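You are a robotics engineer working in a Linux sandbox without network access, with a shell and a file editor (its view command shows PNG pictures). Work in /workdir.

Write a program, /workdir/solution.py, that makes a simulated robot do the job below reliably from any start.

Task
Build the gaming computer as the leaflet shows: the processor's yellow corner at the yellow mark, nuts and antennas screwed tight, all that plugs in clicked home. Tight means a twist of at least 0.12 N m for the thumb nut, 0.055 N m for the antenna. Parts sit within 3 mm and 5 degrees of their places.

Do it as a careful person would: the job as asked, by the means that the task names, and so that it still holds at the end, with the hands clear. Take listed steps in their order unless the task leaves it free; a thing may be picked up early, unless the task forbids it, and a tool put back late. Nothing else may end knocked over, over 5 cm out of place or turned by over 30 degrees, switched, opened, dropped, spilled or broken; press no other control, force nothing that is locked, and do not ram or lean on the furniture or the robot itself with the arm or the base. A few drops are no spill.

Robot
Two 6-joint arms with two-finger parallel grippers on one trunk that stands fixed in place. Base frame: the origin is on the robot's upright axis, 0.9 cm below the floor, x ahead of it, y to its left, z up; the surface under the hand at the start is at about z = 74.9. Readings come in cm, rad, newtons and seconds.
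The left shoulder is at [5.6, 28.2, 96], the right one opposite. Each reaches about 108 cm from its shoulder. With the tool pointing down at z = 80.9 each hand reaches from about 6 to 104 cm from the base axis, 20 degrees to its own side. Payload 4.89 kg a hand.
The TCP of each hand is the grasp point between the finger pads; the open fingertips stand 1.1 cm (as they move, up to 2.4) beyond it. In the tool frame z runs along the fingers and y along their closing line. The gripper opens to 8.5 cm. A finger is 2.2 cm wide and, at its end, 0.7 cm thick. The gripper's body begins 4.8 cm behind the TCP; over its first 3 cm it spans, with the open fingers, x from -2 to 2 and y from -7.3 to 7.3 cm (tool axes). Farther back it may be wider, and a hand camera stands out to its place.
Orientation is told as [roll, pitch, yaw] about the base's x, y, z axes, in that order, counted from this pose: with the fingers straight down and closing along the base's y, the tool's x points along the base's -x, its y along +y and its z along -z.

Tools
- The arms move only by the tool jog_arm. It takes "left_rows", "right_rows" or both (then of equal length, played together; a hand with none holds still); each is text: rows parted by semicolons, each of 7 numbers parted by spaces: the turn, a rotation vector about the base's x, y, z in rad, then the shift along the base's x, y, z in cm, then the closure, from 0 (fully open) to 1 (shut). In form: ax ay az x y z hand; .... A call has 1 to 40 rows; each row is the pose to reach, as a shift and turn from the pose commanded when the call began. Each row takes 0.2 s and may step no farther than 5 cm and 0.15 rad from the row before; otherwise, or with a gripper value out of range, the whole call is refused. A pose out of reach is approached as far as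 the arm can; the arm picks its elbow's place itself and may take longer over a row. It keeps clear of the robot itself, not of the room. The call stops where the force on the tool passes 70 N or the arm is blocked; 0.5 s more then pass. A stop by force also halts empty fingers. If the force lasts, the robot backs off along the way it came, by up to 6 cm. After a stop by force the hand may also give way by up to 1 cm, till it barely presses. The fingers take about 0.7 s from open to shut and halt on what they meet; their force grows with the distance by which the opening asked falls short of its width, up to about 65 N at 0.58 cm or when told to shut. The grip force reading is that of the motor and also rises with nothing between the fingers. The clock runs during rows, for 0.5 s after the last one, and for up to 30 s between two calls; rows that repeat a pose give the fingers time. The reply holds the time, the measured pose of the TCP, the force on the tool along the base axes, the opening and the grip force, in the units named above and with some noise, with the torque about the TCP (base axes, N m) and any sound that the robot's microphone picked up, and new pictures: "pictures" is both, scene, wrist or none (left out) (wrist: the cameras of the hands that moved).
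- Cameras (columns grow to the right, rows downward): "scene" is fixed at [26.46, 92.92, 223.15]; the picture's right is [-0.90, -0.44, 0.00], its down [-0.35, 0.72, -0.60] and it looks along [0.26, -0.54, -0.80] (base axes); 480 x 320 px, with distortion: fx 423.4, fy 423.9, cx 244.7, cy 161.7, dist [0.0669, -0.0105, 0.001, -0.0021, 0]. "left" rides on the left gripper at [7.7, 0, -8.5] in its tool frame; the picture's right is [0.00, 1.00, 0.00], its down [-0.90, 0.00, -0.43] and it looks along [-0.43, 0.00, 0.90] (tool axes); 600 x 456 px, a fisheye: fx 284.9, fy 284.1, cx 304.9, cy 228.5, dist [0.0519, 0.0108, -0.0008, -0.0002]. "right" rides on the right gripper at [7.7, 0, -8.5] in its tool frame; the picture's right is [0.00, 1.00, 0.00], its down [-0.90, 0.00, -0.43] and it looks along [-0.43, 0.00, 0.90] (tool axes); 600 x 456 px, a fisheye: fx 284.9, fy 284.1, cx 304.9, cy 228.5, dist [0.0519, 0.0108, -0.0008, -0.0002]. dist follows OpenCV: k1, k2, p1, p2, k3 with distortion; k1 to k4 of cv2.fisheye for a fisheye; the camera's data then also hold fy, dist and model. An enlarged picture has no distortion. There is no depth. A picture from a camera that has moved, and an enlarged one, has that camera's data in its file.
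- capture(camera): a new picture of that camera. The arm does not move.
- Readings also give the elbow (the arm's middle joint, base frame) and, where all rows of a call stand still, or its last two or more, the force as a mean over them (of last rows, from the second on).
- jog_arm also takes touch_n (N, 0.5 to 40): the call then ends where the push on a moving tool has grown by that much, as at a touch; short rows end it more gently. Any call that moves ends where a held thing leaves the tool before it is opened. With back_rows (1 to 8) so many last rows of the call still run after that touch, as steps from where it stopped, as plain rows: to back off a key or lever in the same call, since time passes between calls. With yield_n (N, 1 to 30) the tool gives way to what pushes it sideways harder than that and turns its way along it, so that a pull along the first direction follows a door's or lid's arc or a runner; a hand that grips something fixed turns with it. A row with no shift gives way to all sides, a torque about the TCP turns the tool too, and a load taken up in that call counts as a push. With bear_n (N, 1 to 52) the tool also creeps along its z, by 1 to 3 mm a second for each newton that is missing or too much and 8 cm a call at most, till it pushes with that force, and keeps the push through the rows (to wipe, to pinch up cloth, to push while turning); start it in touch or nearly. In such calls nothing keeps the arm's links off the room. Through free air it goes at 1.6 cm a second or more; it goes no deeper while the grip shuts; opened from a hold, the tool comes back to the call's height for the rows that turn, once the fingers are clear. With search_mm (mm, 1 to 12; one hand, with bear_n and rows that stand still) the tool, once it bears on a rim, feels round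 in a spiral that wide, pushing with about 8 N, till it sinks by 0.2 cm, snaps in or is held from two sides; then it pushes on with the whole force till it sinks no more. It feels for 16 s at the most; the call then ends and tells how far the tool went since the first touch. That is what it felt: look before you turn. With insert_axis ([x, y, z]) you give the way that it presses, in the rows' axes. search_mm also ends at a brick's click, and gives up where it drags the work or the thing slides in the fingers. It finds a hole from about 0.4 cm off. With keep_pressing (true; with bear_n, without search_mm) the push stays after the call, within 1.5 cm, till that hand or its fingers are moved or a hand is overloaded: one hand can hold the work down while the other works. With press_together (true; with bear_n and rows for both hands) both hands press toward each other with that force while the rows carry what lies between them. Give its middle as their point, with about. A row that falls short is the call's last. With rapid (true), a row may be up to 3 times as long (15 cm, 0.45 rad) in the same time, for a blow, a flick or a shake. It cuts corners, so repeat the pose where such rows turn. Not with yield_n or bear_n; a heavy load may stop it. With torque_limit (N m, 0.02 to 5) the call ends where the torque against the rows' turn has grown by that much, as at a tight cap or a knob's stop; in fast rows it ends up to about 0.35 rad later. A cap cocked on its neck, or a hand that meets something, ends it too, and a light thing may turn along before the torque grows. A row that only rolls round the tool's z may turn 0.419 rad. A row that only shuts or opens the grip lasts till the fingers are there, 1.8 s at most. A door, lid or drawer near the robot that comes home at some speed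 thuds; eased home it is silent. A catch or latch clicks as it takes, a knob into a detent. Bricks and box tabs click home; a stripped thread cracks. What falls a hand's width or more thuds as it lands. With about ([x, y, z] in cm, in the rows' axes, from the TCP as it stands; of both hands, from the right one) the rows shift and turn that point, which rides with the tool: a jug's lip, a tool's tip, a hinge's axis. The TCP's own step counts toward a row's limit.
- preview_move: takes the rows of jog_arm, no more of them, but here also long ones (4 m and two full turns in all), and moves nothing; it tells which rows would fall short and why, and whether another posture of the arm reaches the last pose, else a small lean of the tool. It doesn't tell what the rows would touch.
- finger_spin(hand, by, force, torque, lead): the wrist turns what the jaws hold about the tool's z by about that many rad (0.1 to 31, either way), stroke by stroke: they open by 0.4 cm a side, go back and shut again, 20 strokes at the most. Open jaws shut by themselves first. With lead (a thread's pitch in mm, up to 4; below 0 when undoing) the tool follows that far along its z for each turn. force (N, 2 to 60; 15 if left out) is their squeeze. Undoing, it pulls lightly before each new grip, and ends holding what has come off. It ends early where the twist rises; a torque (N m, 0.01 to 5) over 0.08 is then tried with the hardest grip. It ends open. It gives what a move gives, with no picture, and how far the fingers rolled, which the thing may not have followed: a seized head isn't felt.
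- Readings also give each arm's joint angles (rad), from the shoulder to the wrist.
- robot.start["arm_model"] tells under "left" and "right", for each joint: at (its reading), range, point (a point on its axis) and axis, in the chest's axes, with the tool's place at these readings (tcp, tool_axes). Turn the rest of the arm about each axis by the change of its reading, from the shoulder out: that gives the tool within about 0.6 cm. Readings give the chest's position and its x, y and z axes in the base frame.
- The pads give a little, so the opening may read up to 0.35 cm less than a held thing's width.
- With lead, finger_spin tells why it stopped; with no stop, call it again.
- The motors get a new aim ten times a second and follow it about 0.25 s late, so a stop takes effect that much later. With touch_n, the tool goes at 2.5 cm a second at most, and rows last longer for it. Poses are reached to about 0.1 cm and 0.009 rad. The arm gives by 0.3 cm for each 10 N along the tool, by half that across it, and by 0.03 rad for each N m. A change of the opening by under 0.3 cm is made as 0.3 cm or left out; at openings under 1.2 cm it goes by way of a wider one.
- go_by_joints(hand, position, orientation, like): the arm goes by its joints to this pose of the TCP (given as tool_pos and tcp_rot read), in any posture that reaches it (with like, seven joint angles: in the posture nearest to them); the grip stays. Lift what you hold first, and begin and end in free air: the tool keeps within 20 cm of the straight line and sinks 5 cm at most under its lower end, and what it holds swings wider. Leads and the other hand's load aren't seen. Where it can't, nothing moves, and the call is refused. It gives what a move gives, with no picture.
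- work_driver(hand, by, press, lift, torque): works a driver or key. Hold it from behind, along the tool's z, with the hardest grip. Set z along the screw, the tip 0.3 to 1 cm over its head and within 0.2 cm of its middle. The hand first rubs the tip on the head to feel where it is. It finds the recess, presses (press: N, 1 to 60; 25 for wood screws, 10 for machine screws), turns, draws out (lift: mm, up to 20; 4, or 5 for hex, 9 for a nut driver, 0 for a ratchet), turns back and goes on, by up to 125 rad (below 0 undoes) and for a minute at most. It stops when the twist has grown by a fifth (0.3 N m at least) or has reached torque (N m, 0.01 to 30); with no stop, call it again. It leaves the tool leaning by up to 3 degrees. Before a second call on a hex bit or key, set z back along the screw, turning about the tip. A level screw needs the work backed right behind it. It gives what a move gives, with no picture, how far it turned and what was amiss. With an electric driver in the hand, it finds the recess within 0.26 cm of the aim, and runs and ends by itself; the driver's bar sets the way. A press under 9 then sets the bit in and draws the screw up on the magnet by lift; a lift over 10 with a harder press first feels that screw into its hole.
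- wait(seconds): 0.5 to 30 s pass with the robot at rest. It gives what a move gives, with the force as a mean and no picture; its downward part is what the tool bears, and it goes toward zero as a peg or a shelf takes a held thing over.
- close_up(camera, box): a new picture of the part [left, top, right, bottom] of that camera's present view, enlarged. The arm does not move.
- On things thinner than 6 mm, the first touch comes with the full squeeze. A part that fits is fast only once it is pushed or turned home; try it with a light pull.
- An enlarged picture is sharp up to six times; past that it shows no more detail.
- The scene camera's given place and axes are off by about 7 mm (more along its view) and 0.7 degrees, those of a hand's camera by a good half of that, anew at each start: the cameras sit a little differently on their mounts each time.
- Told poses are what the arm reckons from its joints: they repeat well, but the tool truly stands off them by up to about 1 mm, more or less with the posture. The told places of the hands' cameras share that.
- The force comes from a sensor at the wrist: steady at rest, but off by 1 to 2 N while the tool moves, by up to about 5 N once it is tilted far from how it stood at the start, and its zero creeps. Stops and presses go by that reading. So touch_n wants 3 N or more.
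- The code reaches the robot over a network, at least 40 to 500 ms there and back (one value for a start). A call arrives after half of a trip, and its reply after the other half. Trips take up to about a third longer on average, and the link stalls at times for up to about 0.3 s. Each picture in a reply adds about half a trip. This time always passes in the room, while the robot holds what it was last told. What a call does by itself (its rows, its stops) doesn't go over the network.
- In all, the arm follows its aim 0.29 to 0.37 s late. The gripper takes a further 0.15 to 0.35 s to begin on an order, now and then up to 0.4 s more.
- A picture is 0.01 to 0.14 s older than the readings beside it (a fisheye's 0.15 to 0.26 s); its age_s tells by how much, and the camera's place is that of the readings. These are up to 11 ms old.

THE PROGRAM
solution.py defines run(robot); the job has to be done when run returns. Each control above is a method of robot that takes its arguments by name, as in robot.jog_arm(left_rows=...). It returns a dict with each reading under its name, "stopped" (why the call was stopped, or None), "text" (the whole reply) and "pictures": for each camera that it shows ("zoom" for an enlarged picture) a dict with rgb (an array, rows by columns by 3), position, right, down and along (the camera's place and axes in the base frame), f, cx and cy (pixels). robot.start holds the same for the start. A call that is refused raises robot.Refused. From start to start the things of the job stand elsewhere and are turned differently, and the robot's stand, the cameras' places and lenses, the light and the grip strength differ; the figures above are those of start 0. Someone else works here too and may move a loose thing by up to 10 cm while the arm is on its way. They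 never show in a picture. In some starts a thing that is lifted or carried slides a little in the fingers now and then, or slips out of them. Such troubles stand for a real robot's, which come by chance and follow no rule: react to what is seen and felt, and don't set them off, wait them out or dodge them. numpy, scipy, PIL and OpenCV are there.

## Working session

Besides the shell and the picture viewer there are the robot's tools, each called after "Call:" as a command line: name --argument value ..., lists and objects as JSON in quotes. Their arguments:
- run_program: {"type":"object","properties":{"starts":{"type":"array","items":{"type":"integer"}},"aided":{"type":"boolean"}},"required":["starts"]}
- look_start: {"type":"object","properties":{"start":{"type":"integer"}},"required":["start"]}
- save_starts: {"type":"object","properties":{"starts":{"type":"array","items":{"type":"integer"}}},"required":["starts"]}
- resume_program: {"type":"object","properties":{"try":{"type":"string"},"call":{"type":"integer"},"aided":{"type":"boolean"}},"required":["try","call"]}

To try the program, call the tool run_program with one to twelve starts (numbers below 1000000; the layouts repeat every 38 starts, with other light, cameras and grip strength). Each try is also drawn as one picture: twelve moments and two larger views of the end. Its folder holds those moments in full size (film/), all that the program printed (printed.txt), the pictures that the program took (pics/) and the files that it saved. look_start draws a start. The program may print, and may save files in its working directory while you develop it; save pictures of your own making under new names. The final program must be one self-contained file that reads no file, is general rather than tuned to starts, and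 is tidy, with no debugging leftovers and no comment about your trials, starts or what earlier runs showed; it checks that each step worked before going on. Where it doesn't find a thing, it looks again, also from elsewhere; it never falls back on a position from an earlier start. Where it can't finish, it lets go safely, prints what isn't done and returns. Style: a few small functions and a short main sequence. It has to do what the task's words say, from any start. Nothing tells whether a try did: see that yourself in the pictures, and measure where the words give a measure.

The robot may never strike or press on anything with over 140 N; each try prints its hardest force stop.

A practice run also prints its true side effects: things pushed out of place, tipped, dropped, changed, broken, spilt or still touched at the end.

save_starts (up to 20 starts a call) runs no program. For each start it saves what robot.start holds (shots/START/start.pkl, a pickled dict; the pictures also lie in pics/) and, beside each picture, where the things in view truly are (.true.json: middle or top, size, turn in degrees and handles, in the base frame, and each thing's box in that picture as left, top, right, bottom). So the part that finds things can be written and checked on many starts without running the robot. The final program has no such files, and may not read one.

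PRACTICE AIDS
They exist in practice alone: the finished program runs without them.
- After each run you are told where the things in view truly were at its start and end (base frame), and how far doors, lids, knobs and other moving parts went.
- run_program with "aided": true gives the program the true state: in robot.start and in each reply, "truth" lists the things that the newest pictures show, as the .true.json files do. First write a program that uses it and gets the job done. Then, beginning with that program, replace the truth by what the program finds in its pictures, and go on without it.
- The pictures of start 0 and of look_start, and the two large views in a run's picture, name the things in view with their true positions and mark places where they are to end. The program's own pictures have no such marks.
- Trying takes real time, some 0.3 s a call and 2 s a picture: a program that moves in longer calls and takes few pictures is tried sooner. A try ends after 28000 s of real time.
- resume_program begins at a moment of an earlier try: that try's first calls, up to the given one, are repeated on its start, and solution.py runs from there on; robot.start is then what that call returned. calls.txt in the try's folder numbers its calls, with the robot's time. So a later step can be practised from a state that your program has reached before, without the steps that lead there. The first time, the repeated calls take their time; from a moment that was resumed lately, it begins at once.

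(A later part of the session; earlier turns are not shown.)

```bash
cd /workdir; cat dev/lib0.py; cat src/a_geom.py; cat dev/ds.py; cat dev/fitlib.py; cat dev/mont.py; cat dev/tab2.py
```

```text
import numpy as np, cv2, pickle
from scipy.spatial.transform import Rotation as Rot
R0=np.diag([-1.,1,-1])
def rpy(r): return Rot.from_euler('xyz',r).as_matrix()@R0
class Arm:
    def __init__(s,robot,side):
        s.r=robot; s.side=side; s.g=0.0; s.sync(robot.start)
    def sync(s,o):
        s.p=np.array(o[s.side+'_tool_pos'],float); s.R=rpy(o[s.side+'_tcp_rot']); s.o=o
    def ypr(s,R):
        z=R[:,2]; ax=np.cross([0,0,-1.],z); n=np.linalg.norm(ax); t=ax/max(n,1e-9)*np.arctan2(n,-z[2])
        Q=Rot.from_rotvec(-t).as_matrix()@R@R0; return np.r_[t,np.arctan2(Q[1,0],Q[0,0])]
    def move(s,p=None,R=None,g=None,step=4.5,hold=1,**kw):
        p=s.p if p is None else np.array(p,float); R=s.R if R is None else R; g=s.g if g is None else g
        a,b=s.ypr(s.R),s.ypr(R); d=p-s.p
        n=int(max(1,np.ceil(np.linalg.norm(d)/step),np.ceil(np.linalg.norm(b-a)/0.13)))
        if n>38:
            m=(a+b)/2; s.move(s.p+d/2,Rot.from_rotvec(m[:3]).as_matrix()@rpy([0,0,m[3]]),g,step); return s.move(p,R,g,step,hold,**kw)
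        rows=[]
        for k in list(range(1,n+1))+[n]*hold:
            m=a+(b-a)*k/n; Q=Rot.from_rotvec(m[:3]).as_matrix()@rpy([0,0,m[3]])
            rows.append(' '.join('%.5f'%v for v in [*Rot.from_matrix(Q@s.R.T).as_rotvec(),*(d*k/n),g]))
        o=s.r.jog_arm(**{s.side+'_rows':';'.join(rows)},**kw)
        s.g=g; s.sync(o); e=np.linalg.norm(s.p-p); ea=Rot.from_matrix(s.R@R.T).magnitude()
        if o['stopped'] or e>0.5 or ea>0.03: print('off',str(o['stopped'])[:70],s.p-p,ea)
        else: s.p,s.R=p,R
        return o
CAM=np.array([7.7,0,-8.5])
def look(arm,campos,pitch=0.447,yaw=0,**kw):
    R=rpy([0,pitch,yaw]); return arm.move(np.array(campos)-R@CAM,R,**kw)
def zoom(robot,side,box,name):
    z=robot.close_up(camera=side,box=[int(b) for b in box])['pictures']['zoom']
    pickle.dump(z,open(name+'.pkl','wb')); return z
def fish(cam,X):
    d=np.atleast_2d(X)-cam['position']; x,y,z=d@cam['right'],d@cam['down'],d@cam['along']
    r=np.hypot(x,y)+1e-9; t=np.arctan2(r,z); k=[0.0519,0.0108,-0.0008,-0.0002]; td=t*(1+k[0]*t**2+k[1]*t**4+k[2]*t**6+k[3]*t**8)
    return np.c_[304.9+284.9*td*x/r,228.5+284.1*td*y/r]
def camof(arm):
    R=arm.R; return dict(position=arm.p+R@CAM,right=R@[0,1,0],down=R@[-.902,0,-.431],along=R@[-.431,0,.902])
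N=[0]
def aim(arm,tgt,dist,pitch,yaw,off=0.25,**kw):
    R=rpy([0,pitch,yaw]); a=0.446-off; d=R@[-np.sin(a),0,np.cos(a)]
    return arm.move(np.array(tgt)-d*dist-R@CAM,R,**kw)
def shot(robot,arm,tgt,rad,tag):
    c=camof(arm); uv=fish(c,np.array(tgt,float))[0]; h=285*np.arctan(rad/np.linalg.norm(np.array(tgt)-c['position']))
    box=[max(0,uv[0]-h),max(0,uv[1]-h),min(600,uv[0]+h),min(456,uv[1]+h)]
    o=robot.close_up(camera=arm.side,box=[int(b) for b in box]); z=o['pictures']['zoom']
    z['side']=arm.side; pass
    pickle.dump(z,open('%s_%03d.pkl'%(tag,N[0]),'wb')); N[0]+=1; return z
def tilt(rv,yaw): return Rot.from_rotvec(rv).as_matrix()@rpy([0,0,yaw])
def aimR(arm,tgt,dist,R,off=0.3,**kw):
    a=0.446-off; d=R@[-np.sin(a),0,np.cos(a)]
    return arm.move(np.array(tgt)-d*dist-R@CAM,R,**kw)
import itertools

import cv2
import numpy as np
from scipy.spatial.transform import Rotation

X, Y, Z = np.eye(3)


def pose(shift=(0, 0, 0), turn=(0, 0, 0)):
    """A 4 x 4 pose from a shift (cm) and a rotation vector (rad)."""
    T = np.eye(4)
    T[:3, :3] = Rotation.from_rotvec(turn).as_matrix()
    T[:3, 3] = shift
    return T


def from_axes(x, y, z, origin=(0, 0, 0)):
    T = np.eye(4)
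    u, _, v = np.linalg.svd(np.c_[x, y, z])
    T[:3, :3], T[:3, 3] = u @ v, origin
    return T


def inv(T):
    return np.linalg.inv(T)


def apply(T, points):
    return np.asarray(points, float) @ T[:3, :3].T + T[:3, 3]


def shifted(T, shift):
    return pose(shift) @ T


def rotvec(T):
    return Rotation.from_matrix(T[:3, :3]).as_rotvec()


def norm(v):
    return np.linalg.norm(v, axis=-1)


def unit(v):
    return v / (norm(v)[..., None] + 1e-12)


def wrap(angle):
    return (angle + np.pi) % (2 * np.pi) - np.pi


def heading(v):
    return np.arctan2(v[1], v[0])


import sys,glob,pickle,numpy as np,cv2,os
sys.path.insert(0,'/workdir/dev')
from ba import *
def load(pats,he):
    out=[]
    for p in pats:
        for f in sorted(glob.glob(p)):
            z=pickle.load(open(f,'rb')); z['name']=f; z['T']=Tof(z)@ex(he[z['side']]); out.append(z)
    return out
def pr(z,X):
    c=(X-z['T'][:3,3])@z['T'][:3,:3]; return np.stack([z['cx']+z['f']*c[...,0]/c[...,2],z['cy']+z['f']*c[...,1]/c[...,2]],-1)
def pose(x,y,z,yaw): return ex(np.array([x,y,z,0,0,np.radians(yaw)]))
def ortho(Z,P,k,lim,h,S,axes=(0,1,2),med=True):
    a=np.arange(lim[0],lim[1],1/S); b=np.arange(lim[3],lim[2],-1/S); A,B=np.meshgrid(a,b); X=np.zeros(A.shape+(3,))
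    X[...,axes[0]]=A;X[...,axes[1]]=B;X[...,axes[2]]=h; X=(X*k)@P[:3,:3].T+P[:3,3]; L=[]
    for z in Z:
        uv=pr(z,X).astype('f'); L.append(cv2.remap(z['rgb'].astype('f'),uv[...,0],uv[...,1],1,borderValue=(np.nan,)*3).astype(np.float16))
    import warnings; warnings.simplefilter('ignore')
    im=np.vstack([np.nan_to_num((np.nanmedian if med else np.nanmean)([l[i:i+40] for l in L],0)).clip(0,255).astype(np.uint8) for i in range(0,len(L[0]),40)])
    for t in range(int(np.ceil(lim[0])),int(lim[1])+1):
        x=int(round((t-lim[0])*S)); cv2.putText(im,str(t),(x-6,12),0,.4,(255,0,255),1)
        for u in range(int(np.ceil(lim[2])),int(lim[3])+1): cv2.circle(im,(x,int(round((lim[3]-u)*S))),1,(255,0,255),-1)
    for u in range(int(np.ceil(lim[2])),int(lim[3])+1): cv2.putText(im,str(u),(0,int((lim[3]-u)*S)+4),0,.4,(255,0,255),1)
    return im
def save(im,n='dev/m.png'): cv2.imwrite(n,np.ascontiguousarray(im[...,::-1]))
def load0(pats):
    PP=pickle.load(open('dev/poses0.pk','rb')); Z=load(pats,{'left':np.zeros(6),'right':np.zeros(6)})
    for z in Z: z['T']=PP[z['name']][0]
    return Z
import sys; sys.path.insert(0,'/workdir/dev'); sys.path.insert(0,'/workdir/src')
from ds import load0,load,ortho,save,pickle,glob
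from a_geom import *
np.set_printoptions(precision=3,suppress=True,linewidth=200)
# prim: (kind,x,y,w,d,z0,z1) kind b box, c cylinder(w=dia), m mark(rect at z1), o circle mark
def edges(prim,ref,step=0.35):
    kind,x,y,w,d,z0,z1=prim; P=[];D=[];A=[];B=[];C=[]
    if kind in 'co':
        a=np.arange(24)*np.pi/12; V=np.c_[x+w/2*np.cos(a),y+w/2*np.sin(a)]; L=np.full(24,ref[3]*0.13)
    else:
        V=np.array([[x-w/2,y-d/2],[x+w/2,y-d/2],[x+w/2,y+d/2],[x-w/2,y+d/2]]); L=np.array([ref[3],ref[4]]*2)
    V=np.c_[V,np.zeros(len(V))]; E=np.roll(V,-1,0)-V; N=np.cross(unit(E),Z)
    def add(p,q,l,a,b,c):
        n=max(1,int(l/step)); t=(np.arange(n)+.5)/n
        P.extend(p+np.outer(t,q-p)); D.extend([unit(q-p)]*n); A.extend([a]*n); B.extend([b]*n); C.extend([c]*n)
    for i in range(len(V)):
        if kind in 'mo': add(V[i]+Z*z1,V[i]+E[i]+Z*z1,L[i],Z,Z,2); continue
        add(V[i]+Z*z1,V[i]+E[i]+Z*z1,L[i],Z,N[i],1); add(V[i]+Z*z0,V[i]+E[i]+Z*z0,L[i],-Z,N[i],1)
        add(V[i]+Z*z0,V[i]+Z*z1,ref[6]-ref[5],N[i],N[i-1],int(kind=='b'))
    return [np.array(v) for v in(P,D,A,B,C)]
def boxes(prims):
    return np.array([[[p[1]-p[3]*s,p[2]-(p[4] if p[0]=='b' else p[3])*s,p[5]],[p[1]+p[3]*s,p[2]+(p[4] if p[0]=='b' else p[3])*s,p[6]]] for p in prims if p[0] in 'bc' for s in [.5 if p[0]=='b' else .36]])
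def hidden(P,eye,bx):
    d=(eye-P)[:,None,:]+1e-9; a=(bx[None,:,0]+.03-P[:,None])/d; b=(bx[None,:,1]-.03-P[:,None])/d
    t0=np.minimum(a,b).max(2); t1=np.maximum(a,b).min(2); return ((t0<t1)&(t1>0)&(t0<1)).any(1)
def vis(E,eye,bx):
    P,D,A,B,C=E; a=((eye-P)*A).sum(1)>0; b=((eye-P)*B).sum(1)>0
    return np.where(C>0,a|b,a^b)&~hidden(P+np.where(C[:,None]==2,Z*0.25,0.04*(A+B)),eye,bx)
def px(z,W):
    c=apply(inv(z['T']),W); return np.c_[z['cx']+z['f']*c[:,0]/c[:,2],z['cy']+z['f']*c[:,1]/c[:,2]]
def prof(z,uv,tn,R):
    if 'im' not in z: z['im']=cv2.GaussianBlur(np.sqrt(z['rgb'].astype('f')+12),(0,0),0.8)
    n=np.c_[-tn[:,1],tn[:,0]]; t=np.arange(-R-2,R+2.1,.5); S=0
    for s in(-3,-1.5,0,1.5,3):
        q=(uv[:,None]+t[None,:,None]*n[:,None]+s*tn[:,None]).astype('f'); S=S+cv2.remap(z['im'],q[...,0],q[...,1],1,borderMode=cv2.BORDER_REPLICATE)/5
    g=norm(S[:,2:]-S[:,:-2]); m=(g[:,1:-1]>g[:,:-2])&(g[:,1:-1]>=g[:,2:]); g0=g[:,1:-1]
    off=.25*(g[:,:-2]-g[:,2:])/(g[:,:-2]+g[:,2:]-2*g0-1e-6)
    return t[2:-2]+np.clip(off,-.25,.25),m*g0**2/(g0**2+0.2**2),n
def fit(build,x0,sig,views,others=None,R=12,tries=3000,only=None,verbose=False):
    """build(x)->(T,prims)"""
    x=np.array(x0,float); sig=np.array(sig,float); ref=build(x)[1]; free=np.nonzero(sig)[0]
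    def pts(x):
        T,pr=build(x); E=[edges(p,r) for i,(p,r) in enumerate(zip(pr,ref)) if only is None or i in only]; E=[np.concatenate([e[j] for e in E]) for j in range(5)]; return T,pr,E
    for it,RR in enumerate((R,4,3)):
        T,pr,E=pts(x); W=apply(T,E[0]); Wd=[]
        for j in free:
            xx=x.copy(); xx[j]+=sig[j]*.01; T2,_,E2=pts(xx); Wd.append(apply(T2,E2[0]))
        TT=[];SS=[];JJ=[]
        for z in views:
            ok=vis(E,apply(inv(T),z['T'][:3,3]),boxes(pr)); uv=px(z,W); h,w=z['rgb'].shape[:2]
            ok&=(uv>6).all(1)&(uv<[w-6,h-6]).all(1)
            if not ok.any(): continue
            uv=uv[ok]; tn=unit(px(z,apply(T,E[0][ok]+.01*E[1][ok]))-uv); t,s,n=prof(z,uv,tn,RR)
            TT.append(t);SS.append(s);JJ.append(np.stack([((px(z,w_[ok])-uv)*n).sum(1)*100 for w_ in Wd],1))
        t,s,J=map(np.concatenate,(TT,SS,JJ)); c=np.zeros(len(free)); c0=(x-x0)[free]/sig[free]
        if it==0 and tries:
            tab=cv2.GaussianBlur(s.astype('f'),(0,0),sigmaX=3,sigmaY=0.01); rng=np.random.default_rng(0); sub=rng.permutation(len(t))[:1500]
            def sc(H): 
                k=np.rint((H@J[sub].T-t[0].round(1)[0]*0+RR+1)*2).astype(int); return (tab[sub,k.clip(0,tab.shape[1]-1)]*((k>=0)&(k<tab.shape[1]))).mean(1)
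            H=rng.normal(size=(tries,len(free))); H[0]=0
            for sp in(.4,.25,.15,.08):
                top=H[np.argsort(-sc(H))[:20]]; H=np.r_[top,np.repeat(top,tries//40,0)+sp*rng.normal(size=(20*(tries//40),len(free)))]
            c=H[np.argmax(sc(H))]
        for sg in (2,1.5,1.2,1,1,.8,.8):
            w=s*np.exp(-.5*((t-(J@c)[:,None])/sg)**2); w/=w.sum(1,keepdims=True)+.15; ws=w.sum(1); m=(w*t).sum(1)/(ws+1e-9)
            c=np.linalg.solve((J*ws[:,None]).T@J+np.eye(len(c)),J.T@(ws*m)-c0)
        x[free]+=c*sig[free]
    return x,ws.mean()
def draw(z,T,prims,col=(255,0,255),up=2,im=None):
    E=[edges(p,p,.08) for p in prims]; E=[np.concatenate([e[j] for e in E]) for j in range(5)]
    ok=vis(E,apply(inv(T),z['T'][:3,3]),boxes(prims)); uv=px(z,apply(T,E[0][ok]))
    if im is None: im=cv2.resize((255*(z['rgb']/255.)**.75).astype(np.uint8),None,fx=up,fy=up,interpolation=cv2.INTER_CUBIC)
    q=np.rint((uv+.5)*up-.5).astype(int); q=q[(q>=0).all(1)&(q<im.shape[1::-1]).all(1)]; im[q[:,1],q[:,0]]=col
    return im
def scaled(T,k): return T@np.diag([k,k,k,1])
def refine(T,prims,views,i,sig,**kw):
    def build(x):
        p=list(prims); p[i]=(prims[i][0],*x); return T,p
    x,q=fit(build,prims[i][1:],sig,views,only=[i],**kw); prims[i]=(prims[i][0],*[round(float(v),3) for v in x]); return q
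def tile(ims,n,size=None):
    h=max(i.shape[0] for i in ims);w=max(i.shape[1] for i in ims); ims=[np.pad(i,((0,h-i.shape[0]),(0,w-i.shape[1]),(0,0))) for i in ims]
    while len(ims)%n: ims.append(ims[0]*0)
    return np.vstack([np.hstack(ims[i:i+n]) for i in range(0,len(ims),n)])
import sys,pickle,glob,cv2,numpy as np
def mont(fs,n,s,out='dev/m.png'):
    ims=[]
    for f in fs:
        i=pickle.load(open(f,'rb'))['rgb'] if f.endswith('pkl') else cv2.imread(f)[...,::-1]
        k=s/max(i.shape[:2]); i=cv2.resize(i,None,fx=k,fy=k,interpolation=3); i=np.pad(i,((0,max(0,s-i.shape[0])),(0,max(0,s-i.shape[1])),(0,0)))[:s,:s].copy()
        cv2.putText(i,f.split('/')[-1][:-4],(3,14),0,.5,(255,255,0),1); ims.append(i)
    while len(ims)%n: ims.append(ims[0]*0)
    cv2.imwrite(out,np.vstack([np.hstack(ims[i:i+n]) for i in range(0,len(ims),n)])[...,::-1])
if __name__=='__main__': mont(sys.argv[3:],int(sys.argv[1]),int(sys.argv[2]))
import json,sys,glob,numpy as np
def things(s):
    seen={}
    for c in ('scene','left','right'):
        for x in json.load(open(f'shots/{s}/pics/000_{c}.true.json'))['things']:
            seen[(x['name'],tuple(x['centre']))]=x
    return list(seen.values())
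if __name__=='__main__':
  for s in sys.argv[1:]:
    T=things(s); g=lambda n:[x for x in T if n in x['name']]
    f=g('frame')[0]; gc=g('graphics'); c=[x for x in T if x['name']=='cooler']; m=g('memory'); p=g('processor')
    print(s,'F',f['centre'],f['yaw'],f['size'][0],'|G',[(x['centre'],x['yaw'],x['tilt']) for x in gc],'|C',[(x['centre'][:2],x['yaw']) for x in c],'P',[x['yaw'] for x in p],'|M',[(x['centre'][:2],x['yaw']) for x in m][:1],[x['name'] for x in g('drive')],[(x['name'],x['tilt']) for x in T if x['tilt'] and 'graph' not in x['name']],len(T))
```

```bash
cd /workdir; sed -n '/^def run/,$p' solution.py; cat runs/009_start0/printed.txt | head -80
```

```text
def run(robot):
    L=Arm(robot,'left'); Rr=Arm(robot,'right')
    show(robot,L,Rr,'cpu',71.76,38.6,-2.6,4,76.0,3,0)
    show(robot,L,Rr,'cooler',75.42,27.04,-2.6,5.4,77.0,6.5,0)
    show(robot,L,Rr,'fan',88.04,29.73,-92.6,5,75.7,4,0)
    show(robot,L,Rr,'hs',83.9,37.85,-2.6,3.4,75.7,3,0)
    show(robot,L,Rr,'nut',77.34,35.94,-92.6,1.8,78.4,3,1)
    show(robot,L,Rr,'ant',90.22,35.45,-92.6,1.3,81.8,5,2.3)
    show(robot,Rr,L,'mem',76.72,-23.56,1.6,.7,77.4,7.5,0)
    show(robot,Rr,L,'pow',71.09,-35.36,1.6,5.3,77.2,4,0)
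    show(robot,Rr,L,'snd',74.86,-35.25,1.6,5.4,78,4,0)
    show(robot,Rr,L,'plug',71.7,-28.35,1.6,1.7,78,3,0.5)
    show(robot,Rr,L,'drv',78.81,-34.64,1.6,7,82.5,6,2,op=1.4)
    show(robot,Rr,L,'gpu',94.9,-20.0,76,2.2,79.3,8.5,1,op=3,back=False)
cpu 3.96 64.0 [0.6, -0.2, -0.1] [0.3, -0.1, 0.5] [0.3, 0.6, -1.2]
cooler 5.47 64.2 [0.2, 0.0, -0.2] [0.3, -0.4, -0.3] [0.5, 0.0, -2.9]
off stopped in row 11 (left hand): the force on the tool changed by as muc [-0.02       -0.05        0.37094348] 0.0025746970710460787
fan 4.97 64.4 [0.1, -0.1, -0.4] [0.1, 0.3, -0.2] [0.5, -0.3, -1.3]
hs 3.36 64.5 [0.7, -0.6, -0.4] [0.5, -0.3, 0.3] [0.4, -0.2, -0.8]
nut 1.92 64.5 [0.5, -0.2, -0.1] [0.5, -0.2, 0.0] [0.6, -0.3, -1.1]
ant 1.25 65.0 [0.1, -0.2, -0.8] [0.1, -0.2, -0.6] [0.5, -0.1, -0.7]
mem 0.72 64.6 [0.1, 0.5, -0.8] [0.2, 0.5, -0.5] [-0.2, 0.3, -1.2]
pow 5.28 63.9 [0.2, 0.6, -0.2] [-0.2, 0.6, 0.0] [0.2, 1.0, -1.1]
snd 5.35 63.8 [-0.1, 0.3, -0.9] [0.2, 0.3, -0.5] [0.0, 0.3, -1.1]
plug 1.8 64.8 [0.1, 0.4, -0.4] [-0.1, 0.4, -0.2] [0.1, 1.1, -1.3]
drv 6.96 63.5 [-0.2, 0.8, -0.2] [-0.5, 0.9, 0.0] [-0.2, 0.3, -1.5]
gpu 2.52 64.6 [-0.2, 0.1, -0.4] [0.3, -0.4, 2.3] [-0.3, 0.4, -2.6]
```

```bash
cd /workdir; d=runs/009_start0; python dev/mont.py 5 380 $d/cpu_pre*.pkl $d/cpu_own*.pkl $d/cpu_00*.pkl $d/cooler_pre*.pkl $d/cooler_own*.pkl $d/cooler_00*.pkl $d/fan_pre*.pkl $d/fan_own*.pkl $d/fan_0*.pkl  $d/hs_pre*.pkl $d/hs_own*.pkl $d/hs_0*.pkl; cp dev/m.png dev/mA.png
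python dev/mont.py 5 380 $d/nut_pre*.pkl $d/nut_own*.pkl $d/nut_0*.pkl $d/ant_pre*.pkl $d/ant_own*.pkl $d/ant_0*.pkl $d/mem_pre*.pkl $d/mem_own*.pkl $d/mem_0*.pkl  $d/pow_pre*.pkl $d/pow_own*.pkl $d/pow_0*.pkl; cp dev/m.png dev/mB.png
python dev/mont.py 5 380 $d/snd_pre*.pkl $d/snd_own*.pkl $d/snd_0*.pkl $d/plug_pre*.pkl $d/plug_own*.pkl $d/plug_0*.pkl $d/drv_pre*.pkl $d/drv_own*.pkl $d/drv_0*.pkl  $d/gpu_pre*.pkl $d/gpu_own*.pkl $d/gpu_0*.pkl; cp dev/m.png dev/mC.png; sed -n '/^def show/,/^def run/p' solution.py
```

```text
def show(robot,A,B,name,x,y,psi,w,tz,rad,dz,op=1.2,back=True,R=None):
    sg=1 if A.side=='left' else -1
    R=rpy([0,0,np.radians(psi)]) if R is None else R; z=tz+tip(w); g=1-(w+op)/8.5
    B.move([52,-sg*32,108],rpy([0,0,0]))
    A.move([min(x,86),y,96],R,g=g); A.move([x,y,z+5]); shot(robot,A,[x,y,tz],rad,name+'_pre'); A.move([x,y,z],step=1)
    f0=robot.wait(seconds=.5)[A.side+'_force']
    o=A.move(g=1,hold=2); f1=robot.wait(seconds=.5)[A.side+'_force']
    A.move([x,y,z+3],step=.5); f2=robot.wait(seconds=.5)[A.side+'_force']
    print(name,o[A.side+'_gripper_width'],o[A.side+'_finger_force'],f0,f1,f2)
    shot(robot,A,A.p+A.R[:,2]*(tip(w)+dz),rad,name+'_own')
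    A.move([min(x,84),y,100]); P=np.array([58,0,107.])
    for yaw,t in ((0,.785),(1.57,.785),(-.8,1.05)):
        A.move(P,tilt([-sg*t,0,0],yaw*-sg)); tg=P+A.R[:,2]*(tip(w)+dz)
        aimR(B,tg,21,tilt([sg*t,0,0],0),off=.25)
        z_=shot(robot,B,tg,rad,name); pickle.dump((A.p,A.R),open('%s_%03d.hand'%(name,N[0]-1),'wb'))
    B.move([52,-sg*32,108],rpy([0,0,0]))
    if back:
        A.move([min(x,84),y,100],R); A.move([x,y,z+3]); A.move([x,y,z],step=.3,touch_n=6); A.move(g=g,hold=2); A.move([x,y,z+5]); A.move([min(x,86),y,96])
def run(robot):
```

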